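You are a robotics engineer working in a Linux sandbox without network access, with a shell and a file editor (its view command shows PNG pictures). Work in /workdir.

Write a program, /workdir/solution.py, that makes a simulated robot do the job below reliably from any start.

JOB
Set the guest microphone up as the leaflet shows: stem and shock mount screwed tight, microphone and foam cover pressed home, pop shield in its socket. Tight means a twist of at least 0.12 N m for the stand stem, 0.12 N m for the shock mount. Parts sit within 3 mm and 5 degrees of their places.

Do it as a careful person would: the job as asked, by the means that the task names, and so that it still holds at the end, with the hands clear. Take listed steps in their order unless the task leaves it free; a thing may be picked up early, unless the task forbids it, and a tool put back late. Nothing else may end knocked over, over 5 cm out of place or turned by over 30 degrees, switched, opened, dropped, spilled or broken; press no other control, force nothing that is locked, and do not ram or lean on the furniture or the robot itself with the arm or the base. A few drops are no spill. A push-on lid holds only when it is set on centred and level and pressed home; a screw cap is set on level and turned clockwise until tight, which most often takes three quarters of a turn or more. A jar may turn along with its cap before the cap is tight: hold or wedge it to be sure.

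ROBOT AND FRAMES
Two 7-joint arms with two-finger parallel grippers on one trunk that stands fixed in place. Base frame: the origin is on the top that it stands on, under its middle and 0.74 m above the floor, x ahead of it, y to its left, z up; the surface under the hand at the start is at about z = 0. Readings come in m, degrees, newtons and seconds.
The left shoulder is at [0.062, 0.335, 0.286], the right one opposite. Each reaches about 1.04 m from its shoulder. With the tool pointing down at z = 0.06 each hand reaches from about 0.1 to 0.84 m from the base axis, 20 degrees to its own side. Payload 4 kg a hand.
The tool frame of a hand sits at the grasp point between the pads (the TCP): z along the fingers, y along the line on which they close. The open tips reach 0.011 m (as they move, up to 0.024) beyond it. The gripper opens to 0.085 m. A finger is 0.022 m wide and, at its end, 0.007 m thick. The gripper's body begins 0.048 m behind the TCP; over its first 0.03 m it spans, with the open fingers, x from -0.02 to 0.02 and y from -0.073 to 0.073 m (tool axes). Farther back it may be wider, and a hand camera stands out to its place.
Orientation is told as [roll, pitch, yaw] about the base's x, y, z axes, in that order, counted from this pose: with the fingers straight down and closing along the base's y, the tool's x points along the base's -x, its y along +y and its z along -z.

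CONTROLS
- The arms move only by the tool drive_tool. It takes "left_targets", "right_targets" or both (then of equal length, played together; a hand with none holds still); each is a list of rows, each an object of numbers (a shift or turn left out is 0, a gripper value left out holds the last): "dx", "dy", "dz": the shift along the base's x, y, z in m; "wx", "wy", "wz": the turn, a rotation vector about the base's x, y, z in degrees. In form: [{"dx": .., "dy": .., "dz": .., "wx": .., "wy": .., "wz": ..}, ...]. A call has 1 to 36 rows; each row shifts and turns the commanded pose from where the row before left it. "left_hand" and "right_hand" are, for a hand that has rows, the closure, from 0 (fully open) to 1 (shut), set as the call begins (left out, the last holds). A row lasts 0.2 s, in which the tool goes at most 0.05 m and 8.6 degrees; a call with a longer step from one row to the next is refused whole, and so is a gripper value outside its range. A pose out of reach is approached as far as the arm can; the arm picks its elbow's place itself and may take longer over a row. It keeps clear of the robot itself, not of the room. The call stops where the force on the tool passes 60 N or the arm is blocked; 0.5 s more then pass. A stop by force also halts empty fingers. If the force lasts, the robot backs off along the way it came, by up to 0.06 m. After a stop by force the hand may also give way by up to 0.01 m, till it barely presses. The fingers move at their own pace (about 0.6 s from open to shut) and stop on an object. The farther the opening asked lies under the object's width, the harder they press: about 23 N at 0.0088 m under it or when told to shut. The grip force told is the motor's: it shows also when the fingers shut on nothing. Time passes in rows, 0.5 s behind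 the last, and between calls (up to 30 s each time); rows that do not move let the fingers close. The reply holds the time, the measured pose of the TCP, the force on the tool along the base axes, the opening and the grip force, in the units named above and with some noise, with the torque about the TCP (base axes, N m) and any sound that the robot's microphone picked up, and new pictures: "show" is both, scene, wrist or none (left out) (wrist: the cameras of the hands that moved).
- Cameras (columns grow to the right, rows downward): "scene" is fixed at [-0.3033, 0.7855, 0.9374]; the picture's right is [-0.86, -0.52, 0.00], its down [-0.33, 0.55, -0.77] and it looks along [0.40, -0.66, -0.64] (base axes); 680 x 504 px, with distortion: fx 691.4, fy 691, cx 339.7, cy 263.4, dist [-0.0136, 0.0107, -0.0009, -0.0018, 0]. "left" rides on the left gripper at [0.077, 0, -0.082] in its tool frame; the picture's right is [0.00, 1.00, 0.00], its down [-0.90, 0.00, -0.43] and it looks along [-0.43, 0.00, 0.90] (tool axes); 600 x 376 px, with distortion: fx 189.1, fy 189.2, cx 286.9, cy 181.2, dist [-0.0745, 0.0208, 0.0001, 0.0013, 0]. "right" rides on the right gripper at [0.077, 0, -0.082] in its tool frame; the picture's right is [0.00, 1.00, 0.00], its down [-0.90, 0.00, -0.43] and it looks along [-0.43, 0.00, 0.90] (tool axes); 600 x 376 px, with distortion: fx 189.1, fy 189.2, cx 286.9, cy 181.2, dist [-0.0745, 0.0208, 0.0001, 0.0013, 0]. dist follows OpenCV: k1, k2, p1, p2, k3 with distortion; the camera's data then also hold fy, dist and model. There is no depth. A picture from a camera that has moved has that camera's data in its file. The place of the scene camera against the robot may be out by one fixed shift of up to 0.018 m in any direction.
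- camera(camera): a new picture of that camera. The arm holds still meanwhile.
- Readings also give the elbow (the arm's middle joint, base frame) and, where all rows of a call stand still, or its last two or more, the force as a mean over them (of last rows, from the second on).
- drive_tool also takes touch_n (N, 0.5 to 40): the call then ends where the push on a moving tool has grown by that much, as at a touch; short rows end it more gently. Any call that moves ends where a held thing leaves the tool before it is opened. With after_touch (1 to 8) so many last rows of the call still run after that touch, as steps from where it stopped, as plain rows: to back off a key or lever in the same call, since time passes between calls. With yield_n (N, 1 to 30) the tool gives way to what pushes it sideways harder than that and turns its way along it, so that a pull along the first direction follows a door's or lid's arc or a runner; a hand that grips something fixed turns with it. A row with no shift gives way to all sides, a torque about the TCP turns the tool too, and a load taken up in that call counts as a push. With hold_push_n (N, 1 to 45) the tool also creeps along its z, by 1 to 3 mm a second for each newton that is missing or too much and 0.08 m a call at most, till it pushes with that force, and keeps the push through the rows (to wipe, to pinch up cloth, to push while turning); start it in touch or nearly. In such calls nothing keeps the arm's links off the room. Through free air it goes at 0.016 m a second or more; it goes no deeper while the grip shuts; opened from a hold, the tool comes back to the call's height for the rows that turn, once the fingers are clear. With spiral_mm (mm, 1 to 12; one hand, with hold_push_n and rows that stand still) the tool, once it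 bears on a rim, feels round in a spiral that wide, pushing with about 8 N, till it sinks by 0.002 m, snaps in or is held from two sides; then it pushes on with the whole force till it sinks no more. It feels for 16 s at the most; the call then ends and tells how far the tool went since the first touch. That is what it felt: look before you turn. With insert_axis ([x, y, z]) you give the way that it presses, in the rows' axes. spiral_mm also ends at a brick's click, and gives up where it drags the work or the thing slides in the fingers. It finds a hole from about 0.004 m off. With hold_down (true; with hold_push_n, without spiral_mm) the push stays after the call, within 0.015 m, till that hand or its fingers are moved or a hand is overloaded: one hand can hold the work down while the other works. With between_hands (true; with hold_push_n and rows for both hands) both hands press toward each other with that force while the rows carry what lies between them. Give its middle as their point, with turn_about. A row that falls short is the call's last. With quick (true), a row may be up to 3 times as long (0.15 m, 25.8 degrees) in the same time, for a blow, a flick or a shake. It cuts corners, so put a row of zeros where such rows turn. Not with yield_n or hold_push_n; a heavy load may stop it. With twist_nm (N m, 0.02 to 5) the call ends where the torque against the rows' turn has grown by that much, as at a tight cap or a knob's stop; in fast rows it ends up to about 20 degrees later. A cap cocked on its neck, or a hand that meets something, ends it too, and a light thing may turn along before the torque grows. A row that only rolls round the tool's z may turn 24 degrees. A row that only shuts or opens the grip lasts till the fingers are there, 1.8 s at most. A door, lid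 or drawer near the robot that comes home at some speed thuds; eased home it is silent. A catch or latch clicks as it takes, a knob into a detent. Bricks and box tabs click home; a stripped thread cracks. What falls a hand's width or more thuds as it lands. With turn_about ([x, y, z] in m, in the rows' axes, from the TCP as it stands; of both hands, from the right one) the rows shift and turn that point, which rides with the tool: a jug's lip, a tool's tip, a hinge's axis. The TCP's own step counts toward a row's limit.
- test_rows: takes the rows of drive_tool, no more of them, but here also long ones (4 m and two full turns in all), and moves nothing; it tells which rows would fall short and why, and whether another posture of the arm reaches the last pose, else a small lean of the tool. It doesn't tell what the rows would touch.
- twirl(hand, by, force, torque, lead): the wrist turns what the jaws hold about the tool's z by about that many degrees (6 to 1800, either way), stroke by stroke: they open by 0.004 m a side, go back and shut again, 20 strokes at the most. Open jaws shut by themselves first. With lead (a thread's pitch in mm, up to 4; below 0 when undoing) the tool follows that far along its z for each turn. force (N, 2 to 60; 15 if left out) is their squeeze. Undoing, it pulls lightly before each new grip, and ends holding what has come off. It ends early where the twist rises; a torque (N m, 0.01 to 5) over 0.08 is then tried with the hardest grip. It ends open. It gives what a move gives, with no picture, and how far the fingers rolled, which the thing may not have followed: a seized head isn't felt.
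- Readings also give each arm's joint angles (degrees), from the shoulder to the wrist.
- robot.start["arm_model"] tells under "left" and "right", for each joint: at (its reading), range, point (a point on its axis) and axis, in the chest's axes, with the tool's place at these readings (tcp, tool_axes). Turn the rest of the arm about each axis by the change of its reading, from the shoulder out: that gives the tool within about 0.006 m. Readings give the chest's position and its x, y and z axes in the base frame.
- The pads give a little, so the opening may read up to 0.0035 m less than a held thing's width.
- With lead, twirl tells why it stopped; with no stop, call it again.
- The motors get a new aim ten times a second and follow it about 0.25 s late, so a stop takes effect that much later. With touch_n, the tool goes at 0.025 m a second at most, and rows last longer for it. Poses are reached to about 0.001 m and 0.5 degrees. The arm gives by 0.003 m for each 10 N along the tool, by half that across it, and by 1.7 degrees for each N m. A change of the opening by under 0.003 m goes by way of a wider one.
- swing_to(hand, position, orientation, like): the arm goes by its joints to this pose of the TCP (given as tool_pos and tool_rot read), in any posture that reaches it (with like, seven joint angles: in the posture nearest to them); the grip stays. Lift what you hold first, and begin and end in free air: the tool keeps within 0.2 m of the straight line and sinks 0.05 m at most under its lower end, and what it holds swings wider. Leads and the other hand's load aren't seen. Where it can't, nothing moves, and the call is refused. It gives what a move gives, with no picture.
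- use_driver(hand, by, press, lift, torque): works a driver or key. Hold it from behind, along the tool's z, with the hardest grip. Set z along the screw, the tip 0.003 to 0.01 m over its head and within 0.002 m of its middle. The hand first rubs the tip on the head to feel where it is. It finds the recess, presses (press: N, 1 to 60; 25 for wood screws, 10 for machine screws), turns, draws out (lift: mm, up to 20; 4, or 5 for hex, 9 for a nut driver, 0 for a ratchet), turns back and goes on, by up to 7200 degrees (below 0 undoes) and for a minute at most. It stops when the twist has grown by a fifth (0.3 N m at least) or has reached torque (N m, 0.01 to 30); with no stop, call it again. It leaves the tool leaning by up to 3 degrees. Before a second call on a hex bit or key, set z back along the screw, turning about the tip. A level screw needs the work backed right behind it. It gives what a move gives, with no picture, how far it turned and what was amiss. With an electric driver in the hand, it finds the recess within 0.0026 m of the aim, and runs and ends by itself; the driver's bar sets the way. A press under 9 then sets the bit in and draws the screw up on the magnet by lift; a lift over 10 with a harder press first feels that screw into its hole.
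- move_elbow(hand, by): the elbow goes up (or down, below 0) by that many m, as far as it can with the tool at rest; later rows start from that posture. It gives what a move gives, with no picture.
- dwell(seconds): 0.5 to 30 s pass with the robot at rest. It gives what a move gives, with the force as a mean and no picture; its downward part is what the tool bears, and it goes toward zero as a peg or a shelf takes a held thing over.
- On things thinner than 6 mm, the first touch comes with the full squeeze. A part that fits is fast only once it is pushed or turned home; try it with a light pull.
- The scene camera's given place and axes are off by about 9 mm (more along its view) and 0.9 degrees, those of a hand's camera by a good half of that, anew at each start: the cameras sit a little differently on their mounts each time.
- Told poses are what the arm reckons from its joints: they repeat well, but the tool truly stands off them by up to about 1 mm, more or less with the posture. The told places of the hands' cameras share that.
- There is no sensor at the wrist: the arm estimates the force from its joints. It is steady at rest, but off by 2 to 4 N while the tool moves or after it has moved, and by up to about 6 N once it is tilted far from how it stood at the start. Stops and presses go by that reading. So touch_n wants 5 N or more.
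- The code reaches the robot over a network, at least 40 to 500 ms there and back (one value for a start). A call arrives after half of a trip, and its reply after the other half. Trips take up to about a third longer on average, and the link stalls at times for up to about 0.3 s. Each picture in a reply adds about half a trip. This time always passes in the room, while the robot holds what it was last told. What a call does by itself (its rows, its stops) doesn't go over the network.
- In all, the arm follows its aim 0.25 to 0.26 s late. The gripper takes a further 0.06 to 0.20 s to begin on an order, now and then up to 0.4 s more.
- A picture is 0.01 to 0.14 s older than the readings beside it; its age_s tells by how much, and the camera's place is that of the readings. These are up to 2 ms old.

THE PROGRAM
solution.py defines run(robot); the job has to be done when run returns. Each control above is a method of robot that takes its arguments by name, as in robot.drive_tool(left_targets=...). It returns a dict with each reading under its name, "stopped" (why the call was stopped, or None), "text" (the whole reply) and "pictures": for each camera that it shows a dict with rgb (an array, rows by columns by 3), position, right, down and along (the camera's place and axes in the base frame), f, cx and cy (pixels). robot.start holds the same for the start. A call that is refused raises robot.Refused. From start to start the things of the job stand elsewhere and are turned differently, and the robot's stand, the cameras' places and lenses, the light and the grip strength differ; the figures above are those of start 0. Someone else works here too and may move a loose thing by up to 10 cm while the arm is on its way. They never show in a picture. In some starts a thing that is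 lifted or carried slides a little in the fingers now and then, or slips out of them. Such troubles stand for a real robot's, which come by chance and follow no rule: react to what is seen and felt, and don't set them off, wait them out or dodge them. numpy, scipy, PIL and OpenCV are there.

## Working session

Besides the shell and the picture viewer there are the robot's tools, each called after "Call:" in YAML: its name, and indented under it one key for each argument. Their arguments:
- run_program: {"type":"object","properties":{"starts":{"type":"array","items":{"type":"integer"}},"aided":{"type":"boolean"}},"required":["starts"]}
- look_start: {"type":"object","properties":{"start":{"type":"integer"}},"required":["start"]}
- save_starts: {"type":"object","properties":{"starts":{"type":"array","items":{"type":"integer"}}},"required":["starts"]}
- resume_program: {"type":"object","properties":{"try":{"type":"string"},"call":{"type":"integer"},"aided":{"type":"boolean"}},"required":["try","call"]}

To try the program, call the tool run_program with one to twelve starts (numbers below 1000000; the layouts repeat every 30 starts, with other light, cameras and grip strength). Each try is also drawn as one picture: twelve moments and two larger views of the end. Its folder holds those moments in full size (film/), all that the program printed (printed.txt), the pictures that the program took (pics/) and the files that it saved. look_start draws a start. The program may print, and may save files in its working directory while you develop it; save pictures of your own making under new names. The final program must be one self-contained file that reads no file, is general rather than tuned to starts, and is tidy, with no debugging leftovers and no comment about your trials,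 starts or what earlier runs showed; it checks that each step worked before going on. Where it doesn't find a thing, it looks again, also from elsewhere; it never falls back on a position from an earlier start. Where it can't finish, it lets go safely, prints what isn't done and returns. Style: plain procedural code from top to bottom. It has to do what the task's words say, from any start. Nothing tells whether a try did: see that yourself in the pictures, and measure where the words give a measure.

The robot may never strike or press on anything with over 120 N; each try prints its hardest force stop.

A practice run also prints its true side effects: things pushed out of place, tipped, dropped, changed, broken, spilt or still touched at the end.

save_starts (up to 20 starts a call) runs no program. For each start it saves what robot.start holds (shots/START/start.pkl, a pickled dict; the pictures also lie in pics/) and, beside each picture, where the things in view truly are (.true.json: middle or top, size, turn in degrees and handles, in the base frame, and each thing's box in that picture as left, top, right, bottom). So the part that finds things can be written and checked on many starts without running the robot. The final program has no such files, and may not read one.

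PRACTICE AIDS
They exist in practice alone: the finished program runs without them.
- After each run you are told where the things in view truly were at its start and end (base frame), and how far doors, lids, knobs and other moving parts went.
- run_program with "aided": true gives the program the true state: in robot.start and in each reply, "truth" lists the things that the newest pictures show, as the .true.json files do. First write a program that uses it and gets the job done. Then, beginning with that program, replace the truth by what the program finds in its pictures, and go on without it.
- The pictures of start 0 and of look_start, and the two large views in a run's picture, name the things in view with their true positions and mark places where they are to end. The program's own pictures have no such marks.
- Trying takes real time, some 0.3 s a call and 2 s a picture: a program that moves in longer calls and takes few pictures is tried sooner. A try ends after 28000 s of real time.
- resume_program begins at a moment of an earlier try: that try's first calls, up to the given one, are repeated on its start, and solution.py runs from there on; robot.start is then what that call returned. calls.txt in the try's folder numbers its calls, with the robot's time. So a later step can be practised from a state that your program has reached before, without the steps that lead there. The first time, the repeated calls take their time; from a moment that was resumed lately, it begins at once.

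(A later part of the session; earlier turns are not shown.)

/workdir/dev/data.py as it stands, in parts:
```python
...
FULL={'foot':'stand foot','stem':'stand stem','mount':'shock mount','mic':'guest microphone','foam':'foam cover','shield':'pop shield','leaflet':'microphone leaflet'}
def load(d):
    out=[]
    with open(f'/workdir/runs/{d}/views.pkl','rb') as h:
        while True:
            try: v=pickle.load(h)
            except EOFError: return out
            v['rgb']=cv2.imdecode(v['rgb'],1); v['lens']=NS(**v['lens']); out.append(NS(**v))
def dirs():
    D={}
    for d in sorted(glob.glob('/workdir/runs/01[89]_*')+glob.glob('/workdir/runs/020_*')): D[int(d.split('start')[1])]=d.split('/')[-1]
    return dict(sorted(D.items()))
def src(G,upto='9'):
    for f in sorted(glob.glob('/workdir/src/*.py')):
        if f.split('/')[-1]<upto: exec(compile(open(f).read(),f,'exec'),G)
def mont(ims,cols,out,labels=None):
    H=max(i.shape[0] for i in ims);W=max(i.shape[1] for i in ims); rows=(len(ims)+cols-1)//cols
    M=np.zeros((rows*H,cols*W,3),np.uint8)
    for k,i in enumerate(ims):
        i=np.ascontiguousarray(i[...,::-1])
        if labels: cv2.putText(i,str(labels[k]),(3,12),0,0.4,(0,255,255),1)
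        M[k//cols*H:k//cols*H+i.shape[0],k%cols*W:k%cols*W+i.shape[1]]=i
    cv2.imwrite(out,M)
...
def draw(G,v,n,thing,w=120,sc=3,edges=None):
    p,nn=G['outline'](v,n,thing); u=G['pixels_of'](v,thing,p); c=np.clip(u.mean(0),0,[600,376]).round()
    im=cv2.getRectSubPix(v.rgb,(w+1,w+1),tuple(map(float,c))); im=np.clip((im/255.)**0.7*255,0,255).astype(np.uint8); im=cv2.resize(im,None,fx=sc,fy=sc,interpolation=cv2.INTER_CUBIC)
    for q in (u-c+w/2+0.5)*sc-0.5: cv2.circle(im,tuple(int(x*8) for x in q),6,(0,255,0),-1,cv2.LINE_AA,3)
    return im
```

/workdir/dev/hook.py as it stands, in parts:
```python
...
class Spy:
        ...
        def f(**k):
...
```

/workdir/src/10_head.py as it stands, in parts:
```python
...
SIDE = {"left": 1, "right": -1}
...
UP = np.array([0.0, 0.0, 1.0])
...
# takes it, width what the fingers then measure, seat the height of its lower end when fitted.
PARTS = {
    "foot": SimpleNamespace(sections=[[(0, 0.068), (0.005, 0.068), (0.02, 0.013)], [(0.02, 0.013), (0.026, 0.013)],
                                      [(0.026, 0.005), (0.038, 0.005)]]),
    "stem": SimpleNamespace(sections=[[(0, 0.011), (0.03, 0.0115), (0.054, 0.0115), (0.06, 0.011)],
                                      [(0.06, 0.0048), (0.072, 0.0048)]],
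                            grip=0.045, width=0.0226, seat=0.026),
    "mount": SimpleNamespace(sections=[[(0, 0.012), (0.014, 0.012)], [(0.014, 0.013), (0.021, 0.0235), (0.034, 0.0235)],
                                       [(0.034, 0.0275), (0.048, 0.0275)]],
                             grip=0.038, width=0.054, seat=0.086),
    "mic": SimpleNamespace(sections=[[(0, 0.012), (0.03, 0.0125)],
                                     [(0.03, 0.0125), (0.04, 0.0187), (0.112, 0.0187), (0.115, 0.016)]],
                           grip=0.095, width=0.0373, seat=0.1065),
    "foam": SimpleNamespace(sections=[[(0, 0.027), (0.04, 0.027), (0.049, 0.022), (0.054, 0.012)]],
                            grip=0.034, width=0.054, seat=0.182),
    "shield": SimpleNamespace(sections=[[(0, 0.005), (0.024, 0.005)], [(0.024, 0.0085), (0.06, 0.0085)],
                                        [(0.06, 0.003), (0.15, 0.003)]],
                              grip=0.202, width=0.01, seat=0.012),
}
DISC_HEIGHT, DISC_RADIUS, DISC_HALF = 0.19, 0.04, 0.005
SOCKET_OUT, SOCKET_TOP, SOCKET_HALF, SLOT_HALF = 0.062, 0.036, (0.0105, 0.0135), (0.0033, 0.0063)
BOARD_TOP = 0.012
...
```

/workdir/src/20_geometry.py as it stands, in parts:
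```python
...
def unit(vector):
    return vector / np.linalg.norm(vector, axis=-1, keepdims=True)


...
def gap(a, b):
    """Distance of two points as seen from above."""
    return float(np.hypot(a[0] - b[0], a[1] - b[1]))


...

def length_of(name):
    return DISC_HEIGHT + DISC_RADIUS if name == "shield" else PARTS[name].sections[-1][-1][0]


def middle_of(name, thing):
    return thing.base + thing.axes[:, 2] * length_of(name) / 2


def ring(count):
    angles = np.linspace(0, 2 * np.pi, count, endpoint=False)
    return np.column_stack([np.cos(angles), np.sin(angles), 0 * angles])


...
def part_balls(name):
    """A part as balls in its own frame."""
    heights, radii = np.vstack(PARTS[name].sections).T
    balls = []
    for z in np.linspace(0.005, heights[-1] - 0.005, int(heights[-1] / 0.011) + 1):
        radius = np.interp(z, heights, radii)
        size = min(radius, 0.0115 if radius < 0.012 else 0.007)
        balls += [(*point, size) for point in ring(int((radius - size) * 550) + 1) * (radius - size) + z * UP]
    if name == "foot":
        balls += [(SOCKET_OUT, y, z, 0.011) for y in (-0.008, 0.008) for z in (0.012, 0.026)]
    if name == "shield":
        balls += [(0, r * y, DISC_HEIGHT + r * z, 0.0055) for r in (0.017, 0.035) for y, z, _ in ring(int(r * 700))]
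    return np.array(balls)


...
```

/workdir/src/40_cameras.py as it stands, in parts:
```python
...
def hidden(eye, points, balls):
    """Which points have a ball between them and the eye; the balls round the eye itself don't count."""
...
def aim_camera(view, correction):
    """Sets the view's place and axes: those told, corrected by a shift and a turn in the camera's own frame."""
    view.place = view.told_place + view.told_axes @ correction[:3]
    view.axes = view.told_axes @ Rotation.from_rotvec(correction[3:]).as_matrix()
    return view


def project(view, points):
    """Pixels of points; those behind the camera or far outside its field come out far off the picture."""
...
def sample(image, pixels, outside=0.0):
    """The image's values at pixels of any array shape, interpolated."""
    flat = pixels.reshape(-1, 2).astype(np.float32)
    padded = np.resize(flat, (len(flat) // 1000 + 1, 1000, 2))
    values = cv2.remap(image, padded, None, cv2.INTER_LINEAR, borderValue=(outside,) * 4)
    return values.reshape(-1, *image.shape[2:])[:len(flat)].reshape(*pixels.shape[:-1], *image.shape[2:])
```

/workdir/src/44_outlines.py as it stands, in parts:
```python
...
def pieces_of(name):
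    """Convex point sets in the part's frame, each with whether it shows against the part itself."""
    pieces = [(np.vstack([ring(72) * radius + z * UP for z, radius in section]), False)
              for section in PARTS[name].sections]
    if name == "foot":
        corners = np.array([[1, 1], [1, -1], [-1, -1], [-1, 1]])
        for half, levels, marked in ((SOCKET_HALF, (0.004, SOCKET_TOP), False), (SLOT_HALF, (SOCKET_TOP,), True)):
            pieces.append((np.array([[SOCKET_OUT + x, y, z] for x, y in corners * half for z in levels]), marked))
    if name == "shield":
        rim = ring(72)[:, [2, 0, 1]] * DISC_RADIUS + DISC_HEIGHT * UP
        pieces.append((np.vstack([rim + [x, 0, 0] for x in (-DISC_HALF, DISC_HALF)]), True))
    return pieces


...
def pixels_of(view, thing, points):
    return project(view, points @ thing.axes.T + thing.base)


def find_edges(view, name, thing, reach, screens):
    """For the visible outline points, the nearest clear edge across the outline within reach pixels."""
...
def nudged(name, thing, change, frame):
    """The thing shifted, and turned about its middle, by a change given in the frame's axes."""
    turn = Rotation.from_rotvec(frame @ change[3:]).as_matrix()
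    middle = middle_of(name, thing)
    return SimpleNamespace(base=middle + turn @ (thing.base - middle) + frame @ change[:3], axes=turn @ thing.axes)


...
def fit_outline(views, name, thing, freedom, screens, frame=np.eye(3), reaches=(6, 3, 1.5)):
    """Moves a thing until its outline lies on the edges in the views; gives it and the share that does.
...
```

View /workdir/pics/a.png

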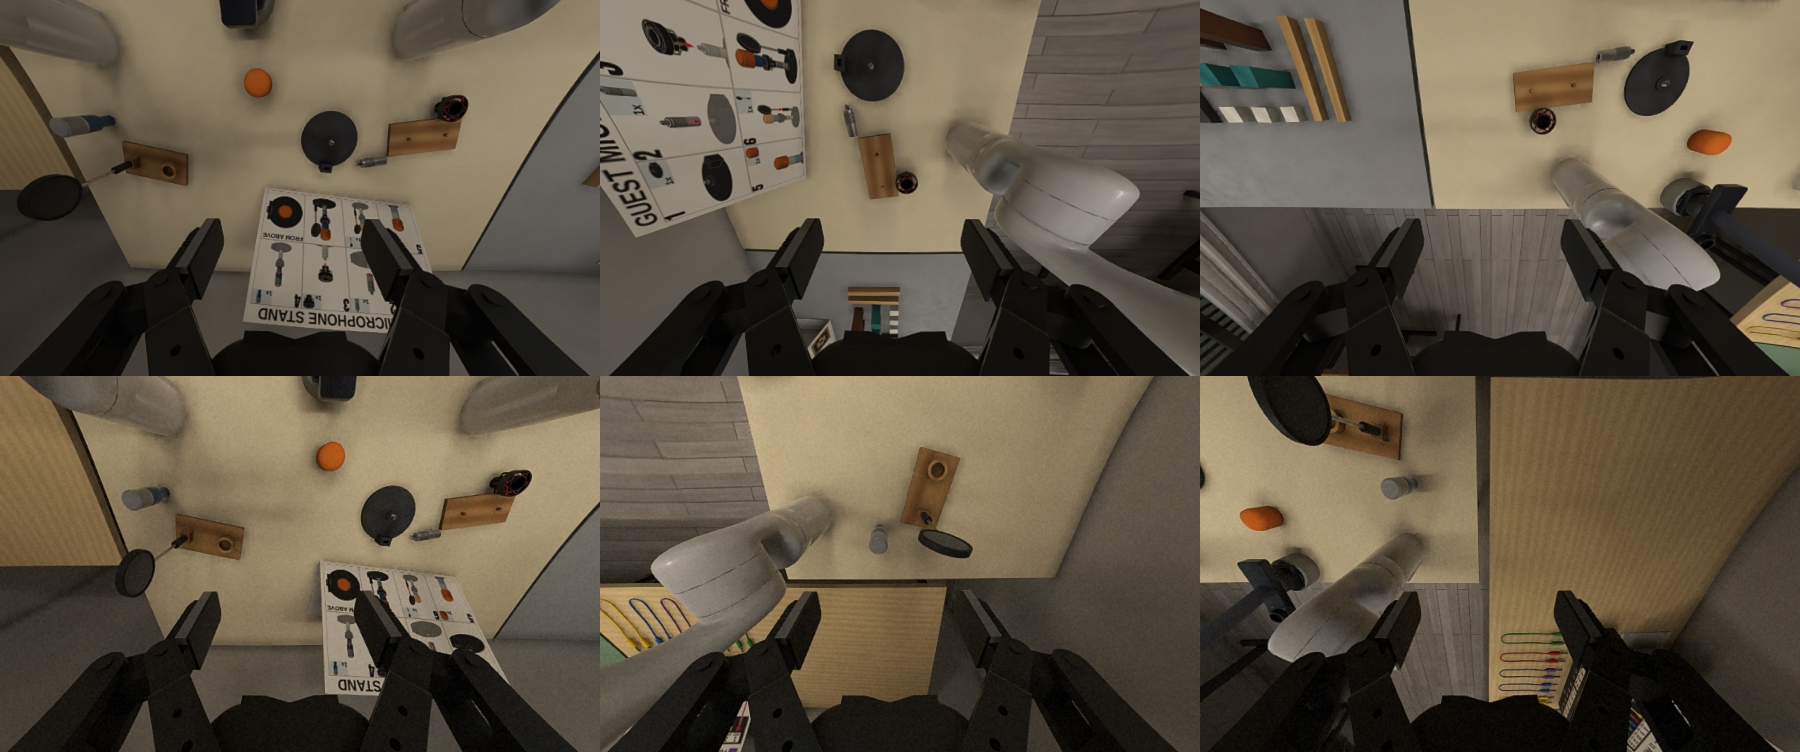

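```bash
cd /workdir && cat >> dev/data.py <<'E'
def truething(G,v,n):
    t=v.truth[FULL[n]]; c=np.array(t['centre']); h=G['heading']
    if t['tilt']>30:
        y=t['yaw']+LYING.get((n,int(t['yaw'])),90); return G['thing_at'](c-h(y)*G['length_of'](n)/2,y,90)
    return G['thing_at'](np.r_[c[:2],t['foot_top_z'][0]]-(0.0025*h(t['yaw']) if n=='foot' else 0),t['yaw'])
LYING={}
def trueleaflet(G,v):
    t=v.truth['microphone leaflet']; y=t['yaw']+90; return G['thing_at'](np.array(t['centre'])*[1,1,0]-G['heading'](y)*0.193/2,y)
def calibrated(G,s):
    C=pickle.load(open('/workdir/dev/cal.pkl','rb')); V=load(dirs()[s])
    for v in V: G['aim_camera'](v,C[s,v.hand]); v.smooth=cv2.GaussianBlur(v.rgb.astype(np.float32)@G['OPPONENT_COLOURS'].T,(0,0),0.7)
    return V
E
cat > dev/v3.py <<'E'
import sys; sys.path.insert(0,'/workdir/dev'); from data import *; src(globals()); G=globals()
ims=[];lab=[]
for s,n in ((5,'stem'),(26,'stem'),(26,'mount'),(6,'mic'),(11,'mic')):
    V=calibrated(G,s); print(s,n,V[0].truth[FULL[n]])
    k=0
    for v in V[::-1]:
        t=truething(G,v,n); u=project(v,middle_of(n,t))
        if 30<u[0]<570 and 20<u[1]<260 and k<3 and (v.tag==n or k>0 or s==6):
            ims.append(draw(G,v,n,t,w=100,sc=3)); lab.append(f'{s}{n}'); k+=1
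mont(ims,5,'/workdir/pics/a.png',lab)
E
python dev/v3.py
```

```text
5 stem {'name': 'stand stem', 'centre': [0.332, 0.282, 0.012], 'size': [0.023, 0.023, 0.072], 'yaw': -171.0, 'tilt': 90, 'foot_top_z': [-0.005, 0.028]}
26 stem {'name': 'stand stem', 'centre': [0.137, 0.025, 0.012], 'size': [0.023, 0.023, 0.072], 'yaw': -51.0, 'tilt': 90, 'foot_top_z': [-0.002, 0.025]}
26 mount {'name': 'shock mount', 'centre': [0.068, 0.197, 0.027], 'size': [0.055, 0.055, 0.048], 'yaw': 37.0, 'tilt': 90, 'foot_top_z': [-0.012, 0.065]}
6 mic {'name': 'guest microphone', 'centre': [0.148, -0.327, 0.019], 'size': [0.038, 0.037, 0.115], 'yaw': -176.0, 'tilt': 90, 'foot_top_z': [-0.006, 0.044]}
11 mic {'name': 'guest microphone', 'centre': [0.419, -0.134, 0.019], 'size': [0.038, 0.037, 0.115], 'yaw': 143.0, 'tilt': 90, 'foot_top_z': [-0.007, 0.045]}
```

View /workdir/pics/a.png

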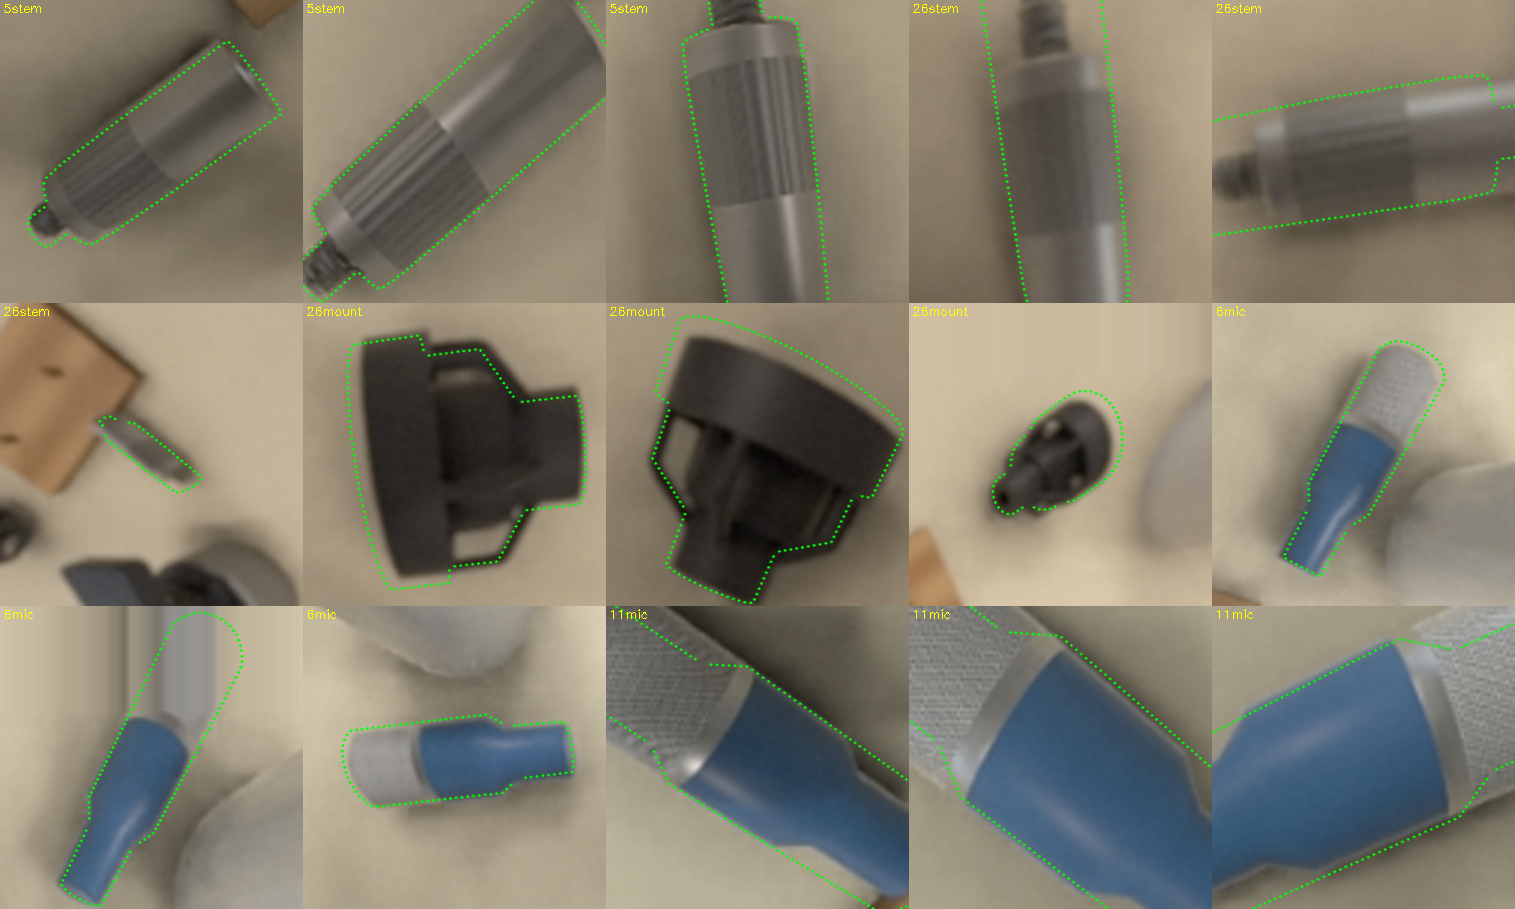

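```bash
cd /workdir && sed -i "s/^LYING={}/LYING={('stem',-51):-90,('mic',143):-90}/" dev/data.py && cat > dev/v4.py <<'E'
# rectified silhouettes: sample image on the plane of tangent points
import sys; sys.path.insert(0,'/workdir/dev'); from data import *; src(globals()); G=globals()
Z=np.zeros((0,4)); ims=[]
def rect(v,n,t,z0,z1,R,sc=8000,flat=None):
    e=t.axes.T@(v.place-t.base); d=np.hypot(e[0],e[1]); ex=np.r_[e[:2]/d,0]; ey=np.cross(UP,ex)
    z,r=np.meshgrid(np.arange(z0,z1,1/sc),np.arange(-R,R,1/sc))
    P=z[...,None]*UP+(r*np.sqrt(1-(r/d)**2))[...,None]*ey+(r*r/d)[...,None]*ex
    im=sample(v.rgb.astype(np.float32),pixels_of(v,t,P)); im=np.clip((im/255.)**0.7*255,0,255).astype(np.uint8).copy()
    for sec in PARTS[n].sections:
        for s in(1,-1): cv2.polylines(im,[np.array([[(a-z0)*sc,(R+s*b)*sc] for a,b in sec]).round().astype(np.int32)],False,(0,255,0),1)
    for k in np.arange(0,z1,0.01): cv2.line(im,(int((k-z0)*sc),0),(int((k-z0)*sc),8),(255,0,0),1)
    return im
if __name__=='__main__':
  for s,n in ((5,'stem'),(26,'stem'),(26,'mount'),(11,'mic')):
    V=[v for v in calibrated(G,s) if v.tag==n]
    t=truething(G,V[0],n); f=fit_outline(V,n,t,(.002,.002,.0005,3,3,3),Z); print(s,n,(f.base-t.base)*1000,f.axes[:,2],f.match)
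    for v in V[:2]: ims.append(rect(v,n,f,-.004,length_of(n)+.004,.031 if n=='mount' else .021,6500))
  mont(ims,2,'/workdir/pics/a.png')
E
python dev/v4.py
```

```text
5 stem [-0.28032518 -0.34602444 -2.55057711] [ 0.15663233 -0.98764027 -0.00574557] [0.7378048780487805, 0.8136645962732919, 0.8288288288288288]
26 stem [ 2.22330023  0.44638701 -2.51817406] [-0.78745091 -0.61631128  0.00902593] [0.4551282051282051, 0.5802469135802469]
26 mount [ 3.01241218 -0.9120668  -2.43591614] [-0.60235064  0.79794121 -0.02152953] [0.7361111111111112, 0.6597222222222222]
11 mic [-2.02598585  0.60541408 -1.77212236] [ 0.61399131  0.78923383 -0.01116413] [0.698744769874477, 0.7853881278538812, 0.9005847953216374]
```

View /workdir/pics/a.png

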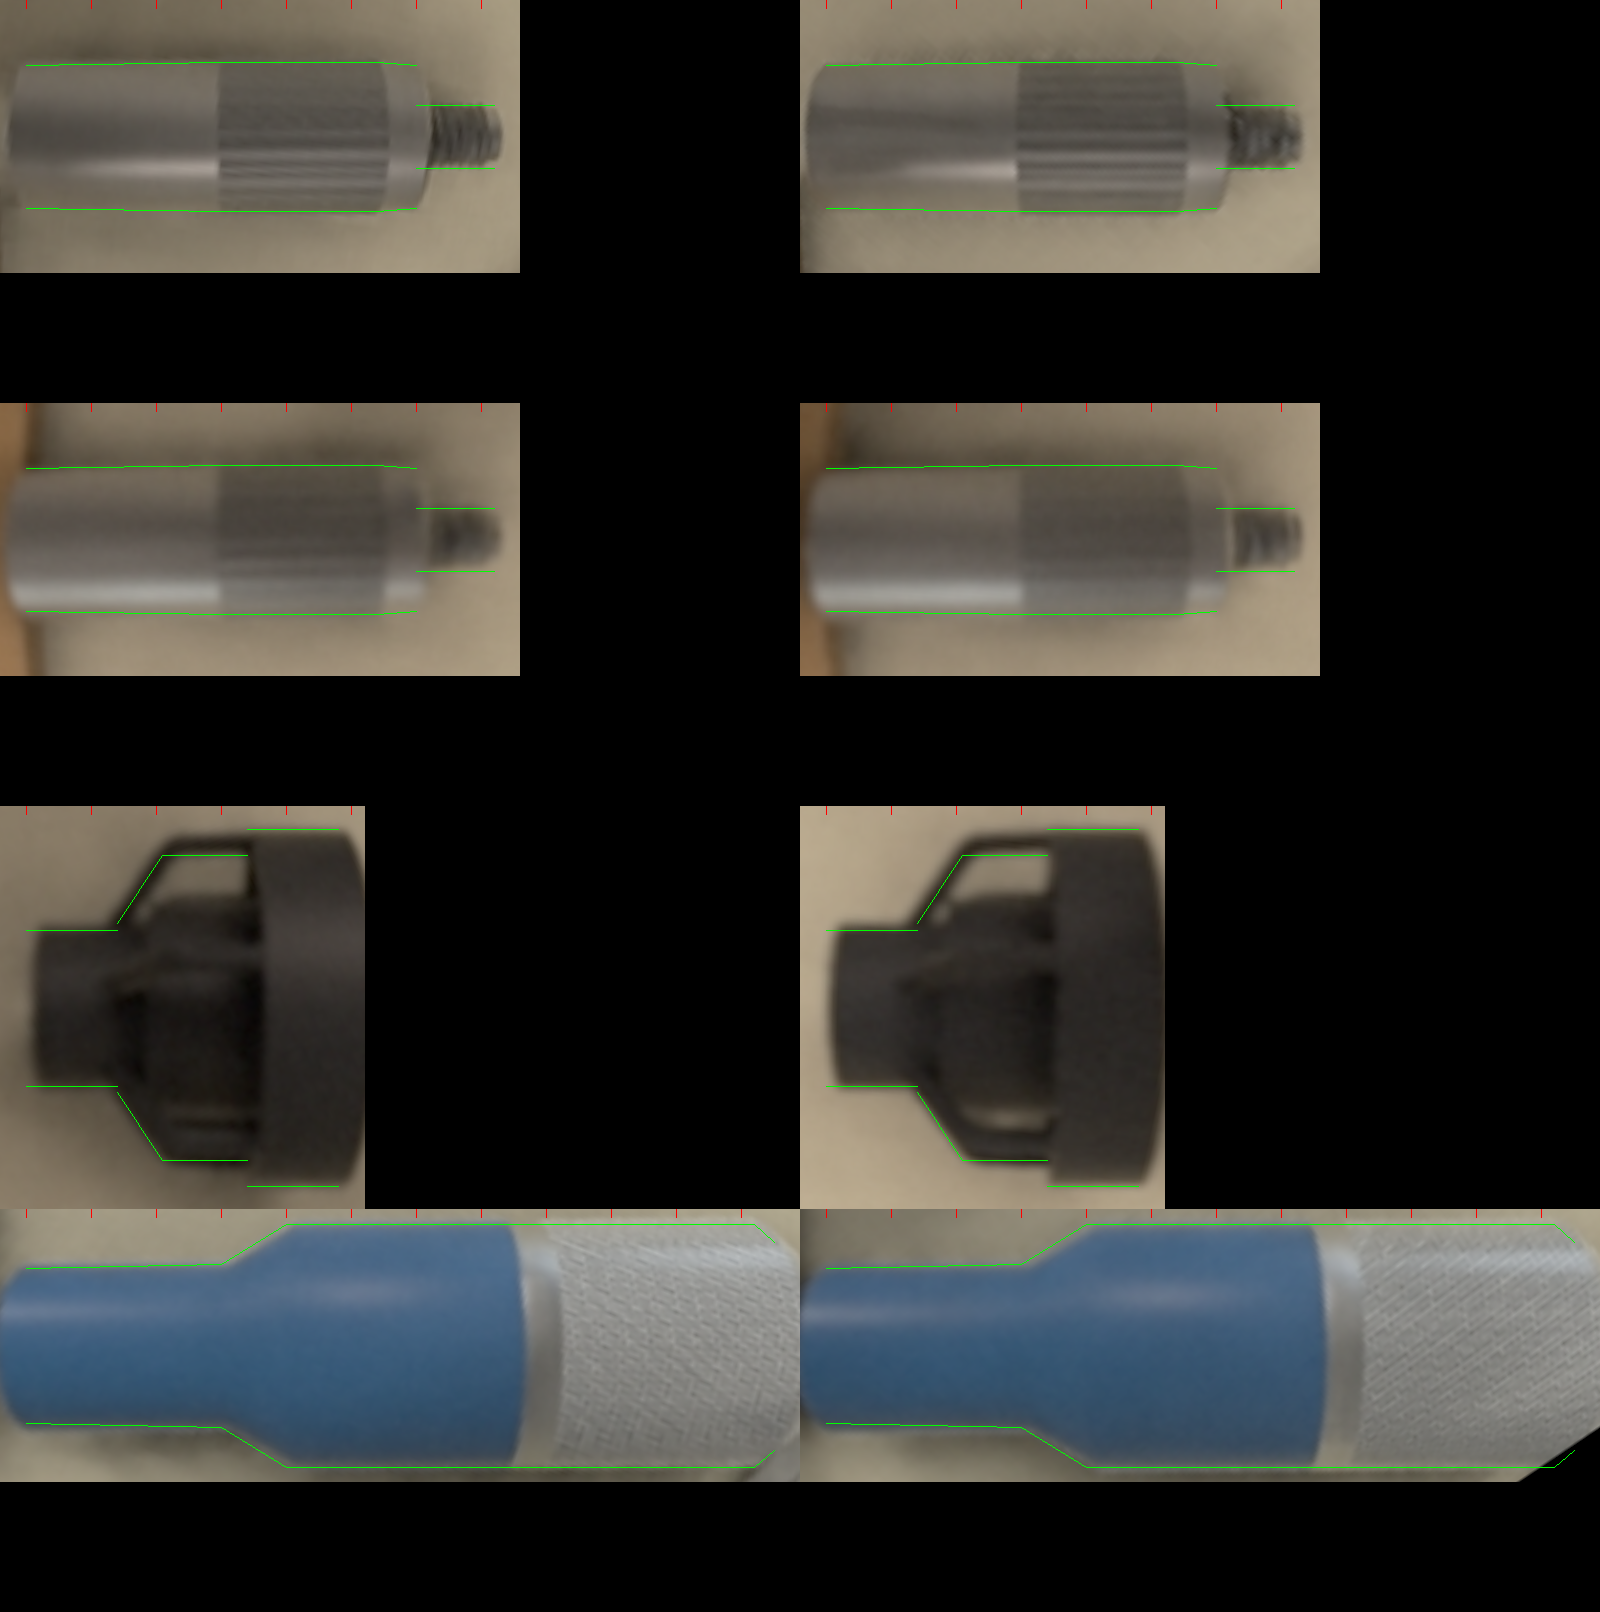

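```bash
cd /workdir && cat > dev/v5.py <<'E'
import sys; sys.path.insert(0,'/workdir/dev'); from data import *; src(globals()); G=globals()
Z=np.zeros((0,4)); C=[]
for s in dirs():
    for v in calibrated(G,s):
        t=truething(G,v,'foot'); u=project(v,t.base); d=v.place-t.base
        if 60<u[0]<540 and 30<u[1]<230 and not hidden(v.place,t.base[None]+0.01*UP,v.robot)[0]:
            el=np.degrees(np.arctan2(d[2],np.hypot(d[0],d[1])))
            if el<45: C.append((np.linalg.norm(d)+el*0.006,s,el,v,t))
C.sort(key=lambda c:c[0]); ims=[]
for _,s,el,v,t in C[:8]:
    # virtual camera looking at the foot
    z=unit(t.base+0.015*UP-v.place); x=unit(np.cross(z,UP)); y=np.cross(z,x)
    a,b=np.meshgrid(np.arange(-.085,.085,1/2300),np.arange(-.06,.06,1/2300))
    P=t.base+0.015*UP+a[...,None]*x+b[...,None]*y
    im=sample(v.rgb.astype(np.float32),project(v,P)); ims.append(np.clip((im/255.)**0.55*255,0,255).astype(np.uint8)); print(s,round(el))
mont(ims,4,'/workdir/pics/a.png')
E
python dev/v5.py | tr '\n' ';'
```

```text
5 44;18 44;22 41;9 36;14 42;13 39;13 40;3 37;
```

View /workdir/pics/a.png

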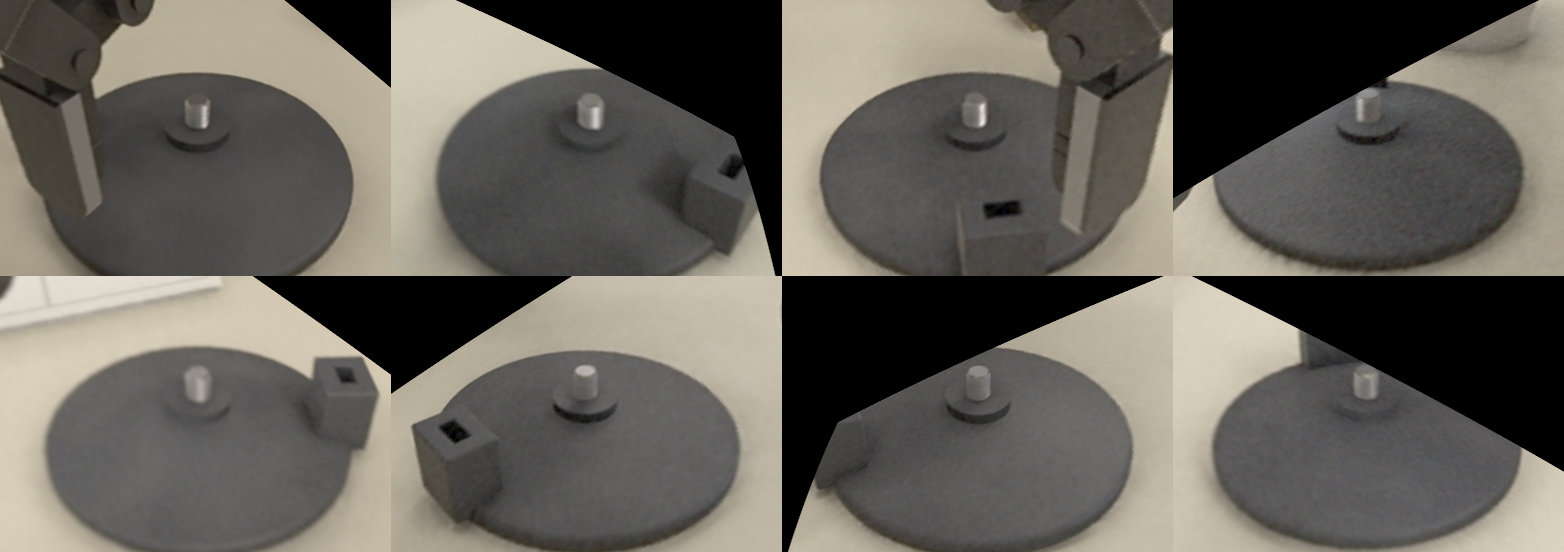

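```bash
cd /workdir && cat > dev/shape.py <<'E'
import sys; sys.path.insert(0,'/workdir/dev'); from data import *; src(globals()); G=globals()
np.set_printoptions(precision=2,suppress=True,linewidth=200)
Z=np.zeros((0,4)); corners = np.array([[1, 1], [1, -1], [-1, -1], [-1, 1]])
names='z1 r1 z2 r2 sx sz shx shy lx lhx lhy studr'.split()
P=np.array([0.001,.068,.007,.068,.062,.036,.0105,.0135,.062,.0033,.0063,.0045])
def pieces(p):
    z1,r1,z2,r2,sx,sz,shx,shy,lx,lhx,lhy,sr=p
    return [(np.vstack([ring(120)*r1+z1*UP,ring(120)*r2+z2*UP]),False),(np.array([[sx+x,y,z] for x,y in corners*(shx,shy) for z in (0.002,sz)]),False),
      (np.array([[lx+x,y,sz] for x,y in corners*(lhx,lhy)]),True),(ring(48)*sr+0.038*UP,True)]
def field(pts,p):
    z1,r1,z2,r2,sx,sz,shx,shy,lx,lhx,lhy,sr=p
    x,y,z=pts.T; r=np.hypot(x,y); rad=pts*[1,1,0]/r[:,None]; F=np.zeros((len(p),len(pts),3))
    stud=r<0.01; slot=(abs(x-lx)<lhx+1e-4)&(abs(y)<lhy+1e-4)&(z>sz-1e-4)
    sock=~slot&(abs(x-sx)<shx+1e-5)&(abs(y)<shy+1e-5)&((abs(abs(x-sx)-shx)<1e-5)|(abs(abs(y)-shy)<1e-5)); rim=~(stud|slot|sock)
    w=np.clip((z-z1)/(z2-z1),0,1)
    F[0,:,2]=rim*(1-w);F[1]=rad*(rim*(1-w))[:,None];F[2,:,2]=rim*w;F[3]=rad*(rim*w)[:,None]
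    F[4,:,0]=sock;F[5,:,2]=(sock|slot)*(z-0.002)/(sz-0.002);F[6,:,0]=sock*(x-sx)/shx;F[7,:,1]=sock*y/shy
    F[8,:,0]=slot;F[9,:,0]=slot*(x-lx)/lhx;F[10,:,1]=slot*y/lhy;F[11]=rad*stud[:,None]
    return F
S=[]
for s in dirs():
    V=calibrated(G,s); C=pickle.load(open('/workdir/dev/cal.pkl','rb'))
    for h in SIDE:
        vs=[v for v in V if v.hand==h]; ref=[v for v in vs if v.tag=='calib']
        if len(ref)<3: continue
        f=truething(G,ref[-1],'foot'); vs=[v for v in vs if gap(truething(G,v,'foot').base,f.base)<0.002]
        S.append(NS(views=vs,foot=fit_outline([v for v in vs if v.tag=='calib'],'foot',f,(.01,.01,0,0,0,5),Z),x=np.r_[C[s,h],0,0,0]))
for it in range(6):
    pc=pieces(P); G['pieces_of']=lambda n:pc
    H=np.eye(len(P))*1e4;g=np.zeros(len(P)); keep=[]; tot=[]
    for c in S:
        def foot(x): return nudged('foot',c.foot,np.r_[x[6:8],0,0,0,x[8]],np.eye(3))
        ed=[find_edges(aim_camera(v,c.x[:6]),'foot',foot(c.x),2,v.robot) for v in c.views]
        def res(x,dp=None): return np.concatenate([((pixels_of(aim_camera(v,x[:6]),foot(x),e.points+(0 if dp is None else 1e-5*field(e.points,P)[dp]))-e.targets)*e.normals).sum(1) for v,e in zip(c.views,ed)])
        r=res(c.x); w=np.concatenate([e.weight for e in ed])/np.sqrt(1+(r/0.5)**2)/0.5/3; tot.append(r[w>0.1])
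        A=np.array([(res(c.x+1e-5*e)-r)/1e-5 for e in np.eye(9)]).T*w[:,None]; B=np.array([(res(c.x,k)-r)/1e-5 for k in range(len(P))]).T*w[:,None]; r=r*w
        pr=np.r_[1/.003**2,1/.003**2,1/.006**2,[1/.0055**2]*3,0,0,0]; Ai=np.linalg.inv(A.T@A+np.diag(pr)+1e-3*np.eye(9)); ga=A.T@r+pr*c.x
        H+=B.T@B-B.T@A@Ai@A.T@B; g+=B.T@r-B.T@A@Ai@ga; keep.append((Ai,ga,A.T@B))
    d=-np.linalg.solve(H,g); P=P+d
    for c,(Ai,ga,AB) in zip(S,keep): c.x=c.x-Ai@(ga+AB@d)
    print(dict(zip(names,np.round(P*1000,2).tolist())),np.median(np.abs(np.concatenate(tot))).round(3),np.mean([c.x[:6] for c in S],0)*1000)
print(np.sqrt(np.diag(np.linalg.inv(H)))*1000,np.std([c.x[:6] for c in S],0)*1000)
E
time python dev/shape.py
```

```text
{'z1': 0.68, 'r1': 67.78, 'z2': 6.88, 'r2': 67.48, 'sx': 62.1, 'sz': 35.11, 'shx': 10.32, 'shy': 13.67, 'lx': 61.94, 'lhx': 3.46, 'lhy': 6.37, 'studr': 4.79} 0.701 [-0.55 -0.87  0.27 -1.77 -0.2  -0.65]
{'z1': 0.74, 'r1': 67.76, 'z2': 7.0, 'r2': 67.4, 'sx': 62.13, 'sz': 34.87, 'shx': 10.34, 'shy': 13.71, 'lx': 61.97, 'lhx': 3.49, 'lhy': 6.39, 'studr': 4.91} 0.201 [-0.54 -0.85  0.15 -1.95 -0.25 -0.7 ]
{'z1': 0.88, 'r1': 67.76, 'z2': 7.16, 'r2': 67.39, 'sx': 62.15, 'sz': 34.89, 'shx': 10.35, 'shy': 13.72, 'lx': 61.98, 'lhx': 3.49, 'lhy': 6.39, 'studr': 4.96} 0.175 [-0.54 -0.8   0.02 -2.01 -0.27 -0.74]
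{'z1': 1.04, 'r1': 67.76, 'z2': 7.33, 'r2': 67.38, 'sx': 62.16, 'sz': 35.01, 'shx': 10.36, 'shy': 13.72, 'lx': 61.98, 'lhx': 3.49, 'lhy': 6.39, 'studr': 4.99} 0.171 [-0.53 -0.74 -0.13 -2.03 -0.28 -0.77]
{'z1': 1.23, 'r1': 67.76, 'z2': 7.52, 'r2': 67.38, 'sx': 62.16, 'sz': 35.18, 'shx': 10.36, 'shy': 13.73, 'lx': 61.98, 'lhx': 3.49, 'lhy': 6.39, 'studr': 5.0} 0.17 [-0.53 -0.66 -0.3  -2.04 -0.3  -0.78]
{'z1': 1.41, 'r1': 67.76, 'z2': 7.71, 'r2': 67.38, 'sx': 62.16, 'sz': 35.36, 'shx': 10.36, 'shy': 13.73, 'lx': 61.98, 'lhx': 3.49, 'lhy': 6.39, 'studr': 5.01} 0.171 [-0.53 -0.58 -0.47 -2.05 -0.31 -0.79]
[0.09 0.03 0.08 0.02 0.06 0.08 0.06 0.02 0.03 0.02 0.03 0.01] [2.69 3.64 6.32 4.79 5.22 4.99]
real	0m30.433s
user	0m28.149s
sys	0m2.439s
```

```bash
cd /workdir && python - <<'E'
p='src/10_head.py'; s=open(p).read()
a=s.index('PARTS = {'); b=s.index('DISC_HEIGHT, DISC')
s=s[:a]+'''PARTS = {
    "foot": SimpleNamespace(sections=[[(0, 0.066), (0.002, 0.0678), (0.008, 0.0675), (0.021, 0.014)],
                                      [(0.021, 0.013), (0.026, 0.013)], [(0.026, 0.005), (0.038, 0.005)]]),
    "stem": SimpleNamespace(sections=[[(0, 0.011), (0.03, 0.0113), (0.054, 0.0113), (0.06, 0.011)],
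                                      [(0.06, 0.005), (0.072, 0.005)]],
                            grip=0.045, width=0.0226, seat=0.026),
    "mount": SimpleNamespace(sections=[[(0, 0.012), (0.016, 0.012)], [(0.016, 0.016), (0.048, 0.016)],
                                       [(0.032, 0.0268), (0.046, 0.0268)]],
                             grip=0.038, width=0.054, seat=0.086),
    "mic": SimpleNamespace(sections=[[(0, 0.012), (0.03, 0.012)],
                                     [(0.03, 0.012), (0.04, 0.018), (0.075, 0.0187), (0.112, 0.0187), (0.115, 0.016)]],
                           grip=0.095, width=0.0373, seat=0.1065),
    "foam": SimpleNamespace(sections=[[(0, 0.027), (0.04, 0.027), (0.049, 0.022), (0.054, 0.012)]],
                            grip=0.034, width=0.054, seat=0.182),
    "shield": SimpleNamespace(sections=[[(0, 0.005), (0.024, 0.005)], [(0.024, 0.0085), (0.06, 0.0085)],
                                        [(0.06, 0.003), (0.15, 0.003)]],
                              grip=0.202, width=0.01, seat=0.012),
}
'''+s[b:]
s=s.replace("(0.0105, 0.0135), (0.0033, 0.0063)","(0.0104, 0.0137), (0.0035, 0.0064)")
open(p,'w').write(s)
p='src/20_geometry.py'; s=open(p).read()
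a=s.index('def length_of'); b=s.index('def middle_of')
s=s[:a]+'''def length_of(name):
    return DISC_HEIGHT + DISC_RADIUS if name == "shield" else max(section[-1][0] for section in PARTS[name].sections)


def radius_at(name, z):
    return max(np.interp(z, *np.transpose(section), left=0, right=0) for section in PARTS[name].sections)


'''+s[b:]
s=s.replace('''    heights, radii = np.vstack(PARTS[name].sections).T
    balls = []
    for z in np.linspace(0.005, heights[-1] - 0.005, int(heights[-1] / 0.011) + 1):
        radius = np.interp(z, heights, radii)
''','''    top = np.vstack(PARTS[name].sections)[:, 0].max()
    balls = []
    for z in np.linspace(0.005, top - 0.005, int(top / 0.011) + 1):
        radius = radius_at(name, z)
''')
open(p,'w').write(s)
p='src/44_outlines.py'; s=open(p).read()
s=s.replace('''    if name == "foot":
        corners''','''    if name in ("foot", "stem"):
        pieces.append((ring(48) * 0.005 + length_of(name) * UP, True))
    if name == "foot":
        corners''').replace("(0.004, SOCKET_TOP)","(0.002, SOCKET_TOP)")
open(p,'w').write(s)
E
python dev/cal.py | tail -1
cat > dev/v6.py <<'E'
import sys; sys.path.insert(0,'/workdir/dev'); from v4 import *
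ims=[]
for n,k,R,sc in (('foam',3,.031,5000),('mic',2,.022,4500),('mount',3,.031,5000),('shield',3,.02,4500)):
  C=[]
  for s in dirs():
    V=calibrated(G,s)
    for v in V:
        t=truething(G,v,n)
        if t.axes[2,2]<0.9: continue
        m=t.base+UP*(0.05 if n=='shield' else length_of(n)/2); u=project(v,np.array([t.base,t.base+UP*(0.1 if n=='shield' else length_of(n))])); d=v.place-m
        if (u>(40,20)).all() and (u<(560,215)).all() and not hidden(v.place,m[None],v.robot)[0]:
            el=np.degrees(np.arctan2(d[2],np.hypot(d[0],d[1]))); C.append((np.linalg.norm(d)+el*0.01,s,el,v,t))
  C.sort(key=lambda c:c[0])
  for _,s,el,v,t in C[:k]:
    f=fit_outline([v],n,t,(.003,.003,0,0,0,3),Z); print(n,s,round(el),((f.base-t.base)*1000).round(1),f.match)
    if n=='shield': ims.append(rect(v,n,f,-.004,.17,R,3000))
    else: ims.append(draw(G,v,n,f,w=90,sc=4))
mont(ims,4,'/workdir/pics/a.png')
E
python dev/v6.py
```

```text
[1.08 0.93] [-0.55 -0.39 -0.95 -2.23 -0.26 -0.69] [2.69 3.64 6.3  5.1  5.39 5.03] 0.5639142990112305
foam 5 34 [-1.6 -0.8  0. ] [0.9012345679012346]
foam 16 34 [-4.1  0.2  0. ] [0.7621951219512195]
foam 22 35 [-0.5  1.4  0. ] [0.8974358974358975]
mic 0 54 [ 0.1 -2.   0. ] [0.9329608938547486]
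mic 12 55 [ 0.5 -1.4  0. ] [0.8246445497630331]
mount 7 37 [-0.2 -0.8  0. ] [0.6078431372549019]
mount 7 39 [-0.6  2.   0. ] [0.8827586206896552]
mount 18 40 [-0.2 -0.1 -0. ] [0.8617886178861789]
shield 0 44 [ 2.  -2.8 -0. ] [0.8305084745762712]
shield 22 36 [-1.  -0.8  0. ] [0.867816091954023]
shield 12 45 [ 4.2 -0.8 -0. ] [0.8333333333333334]
```

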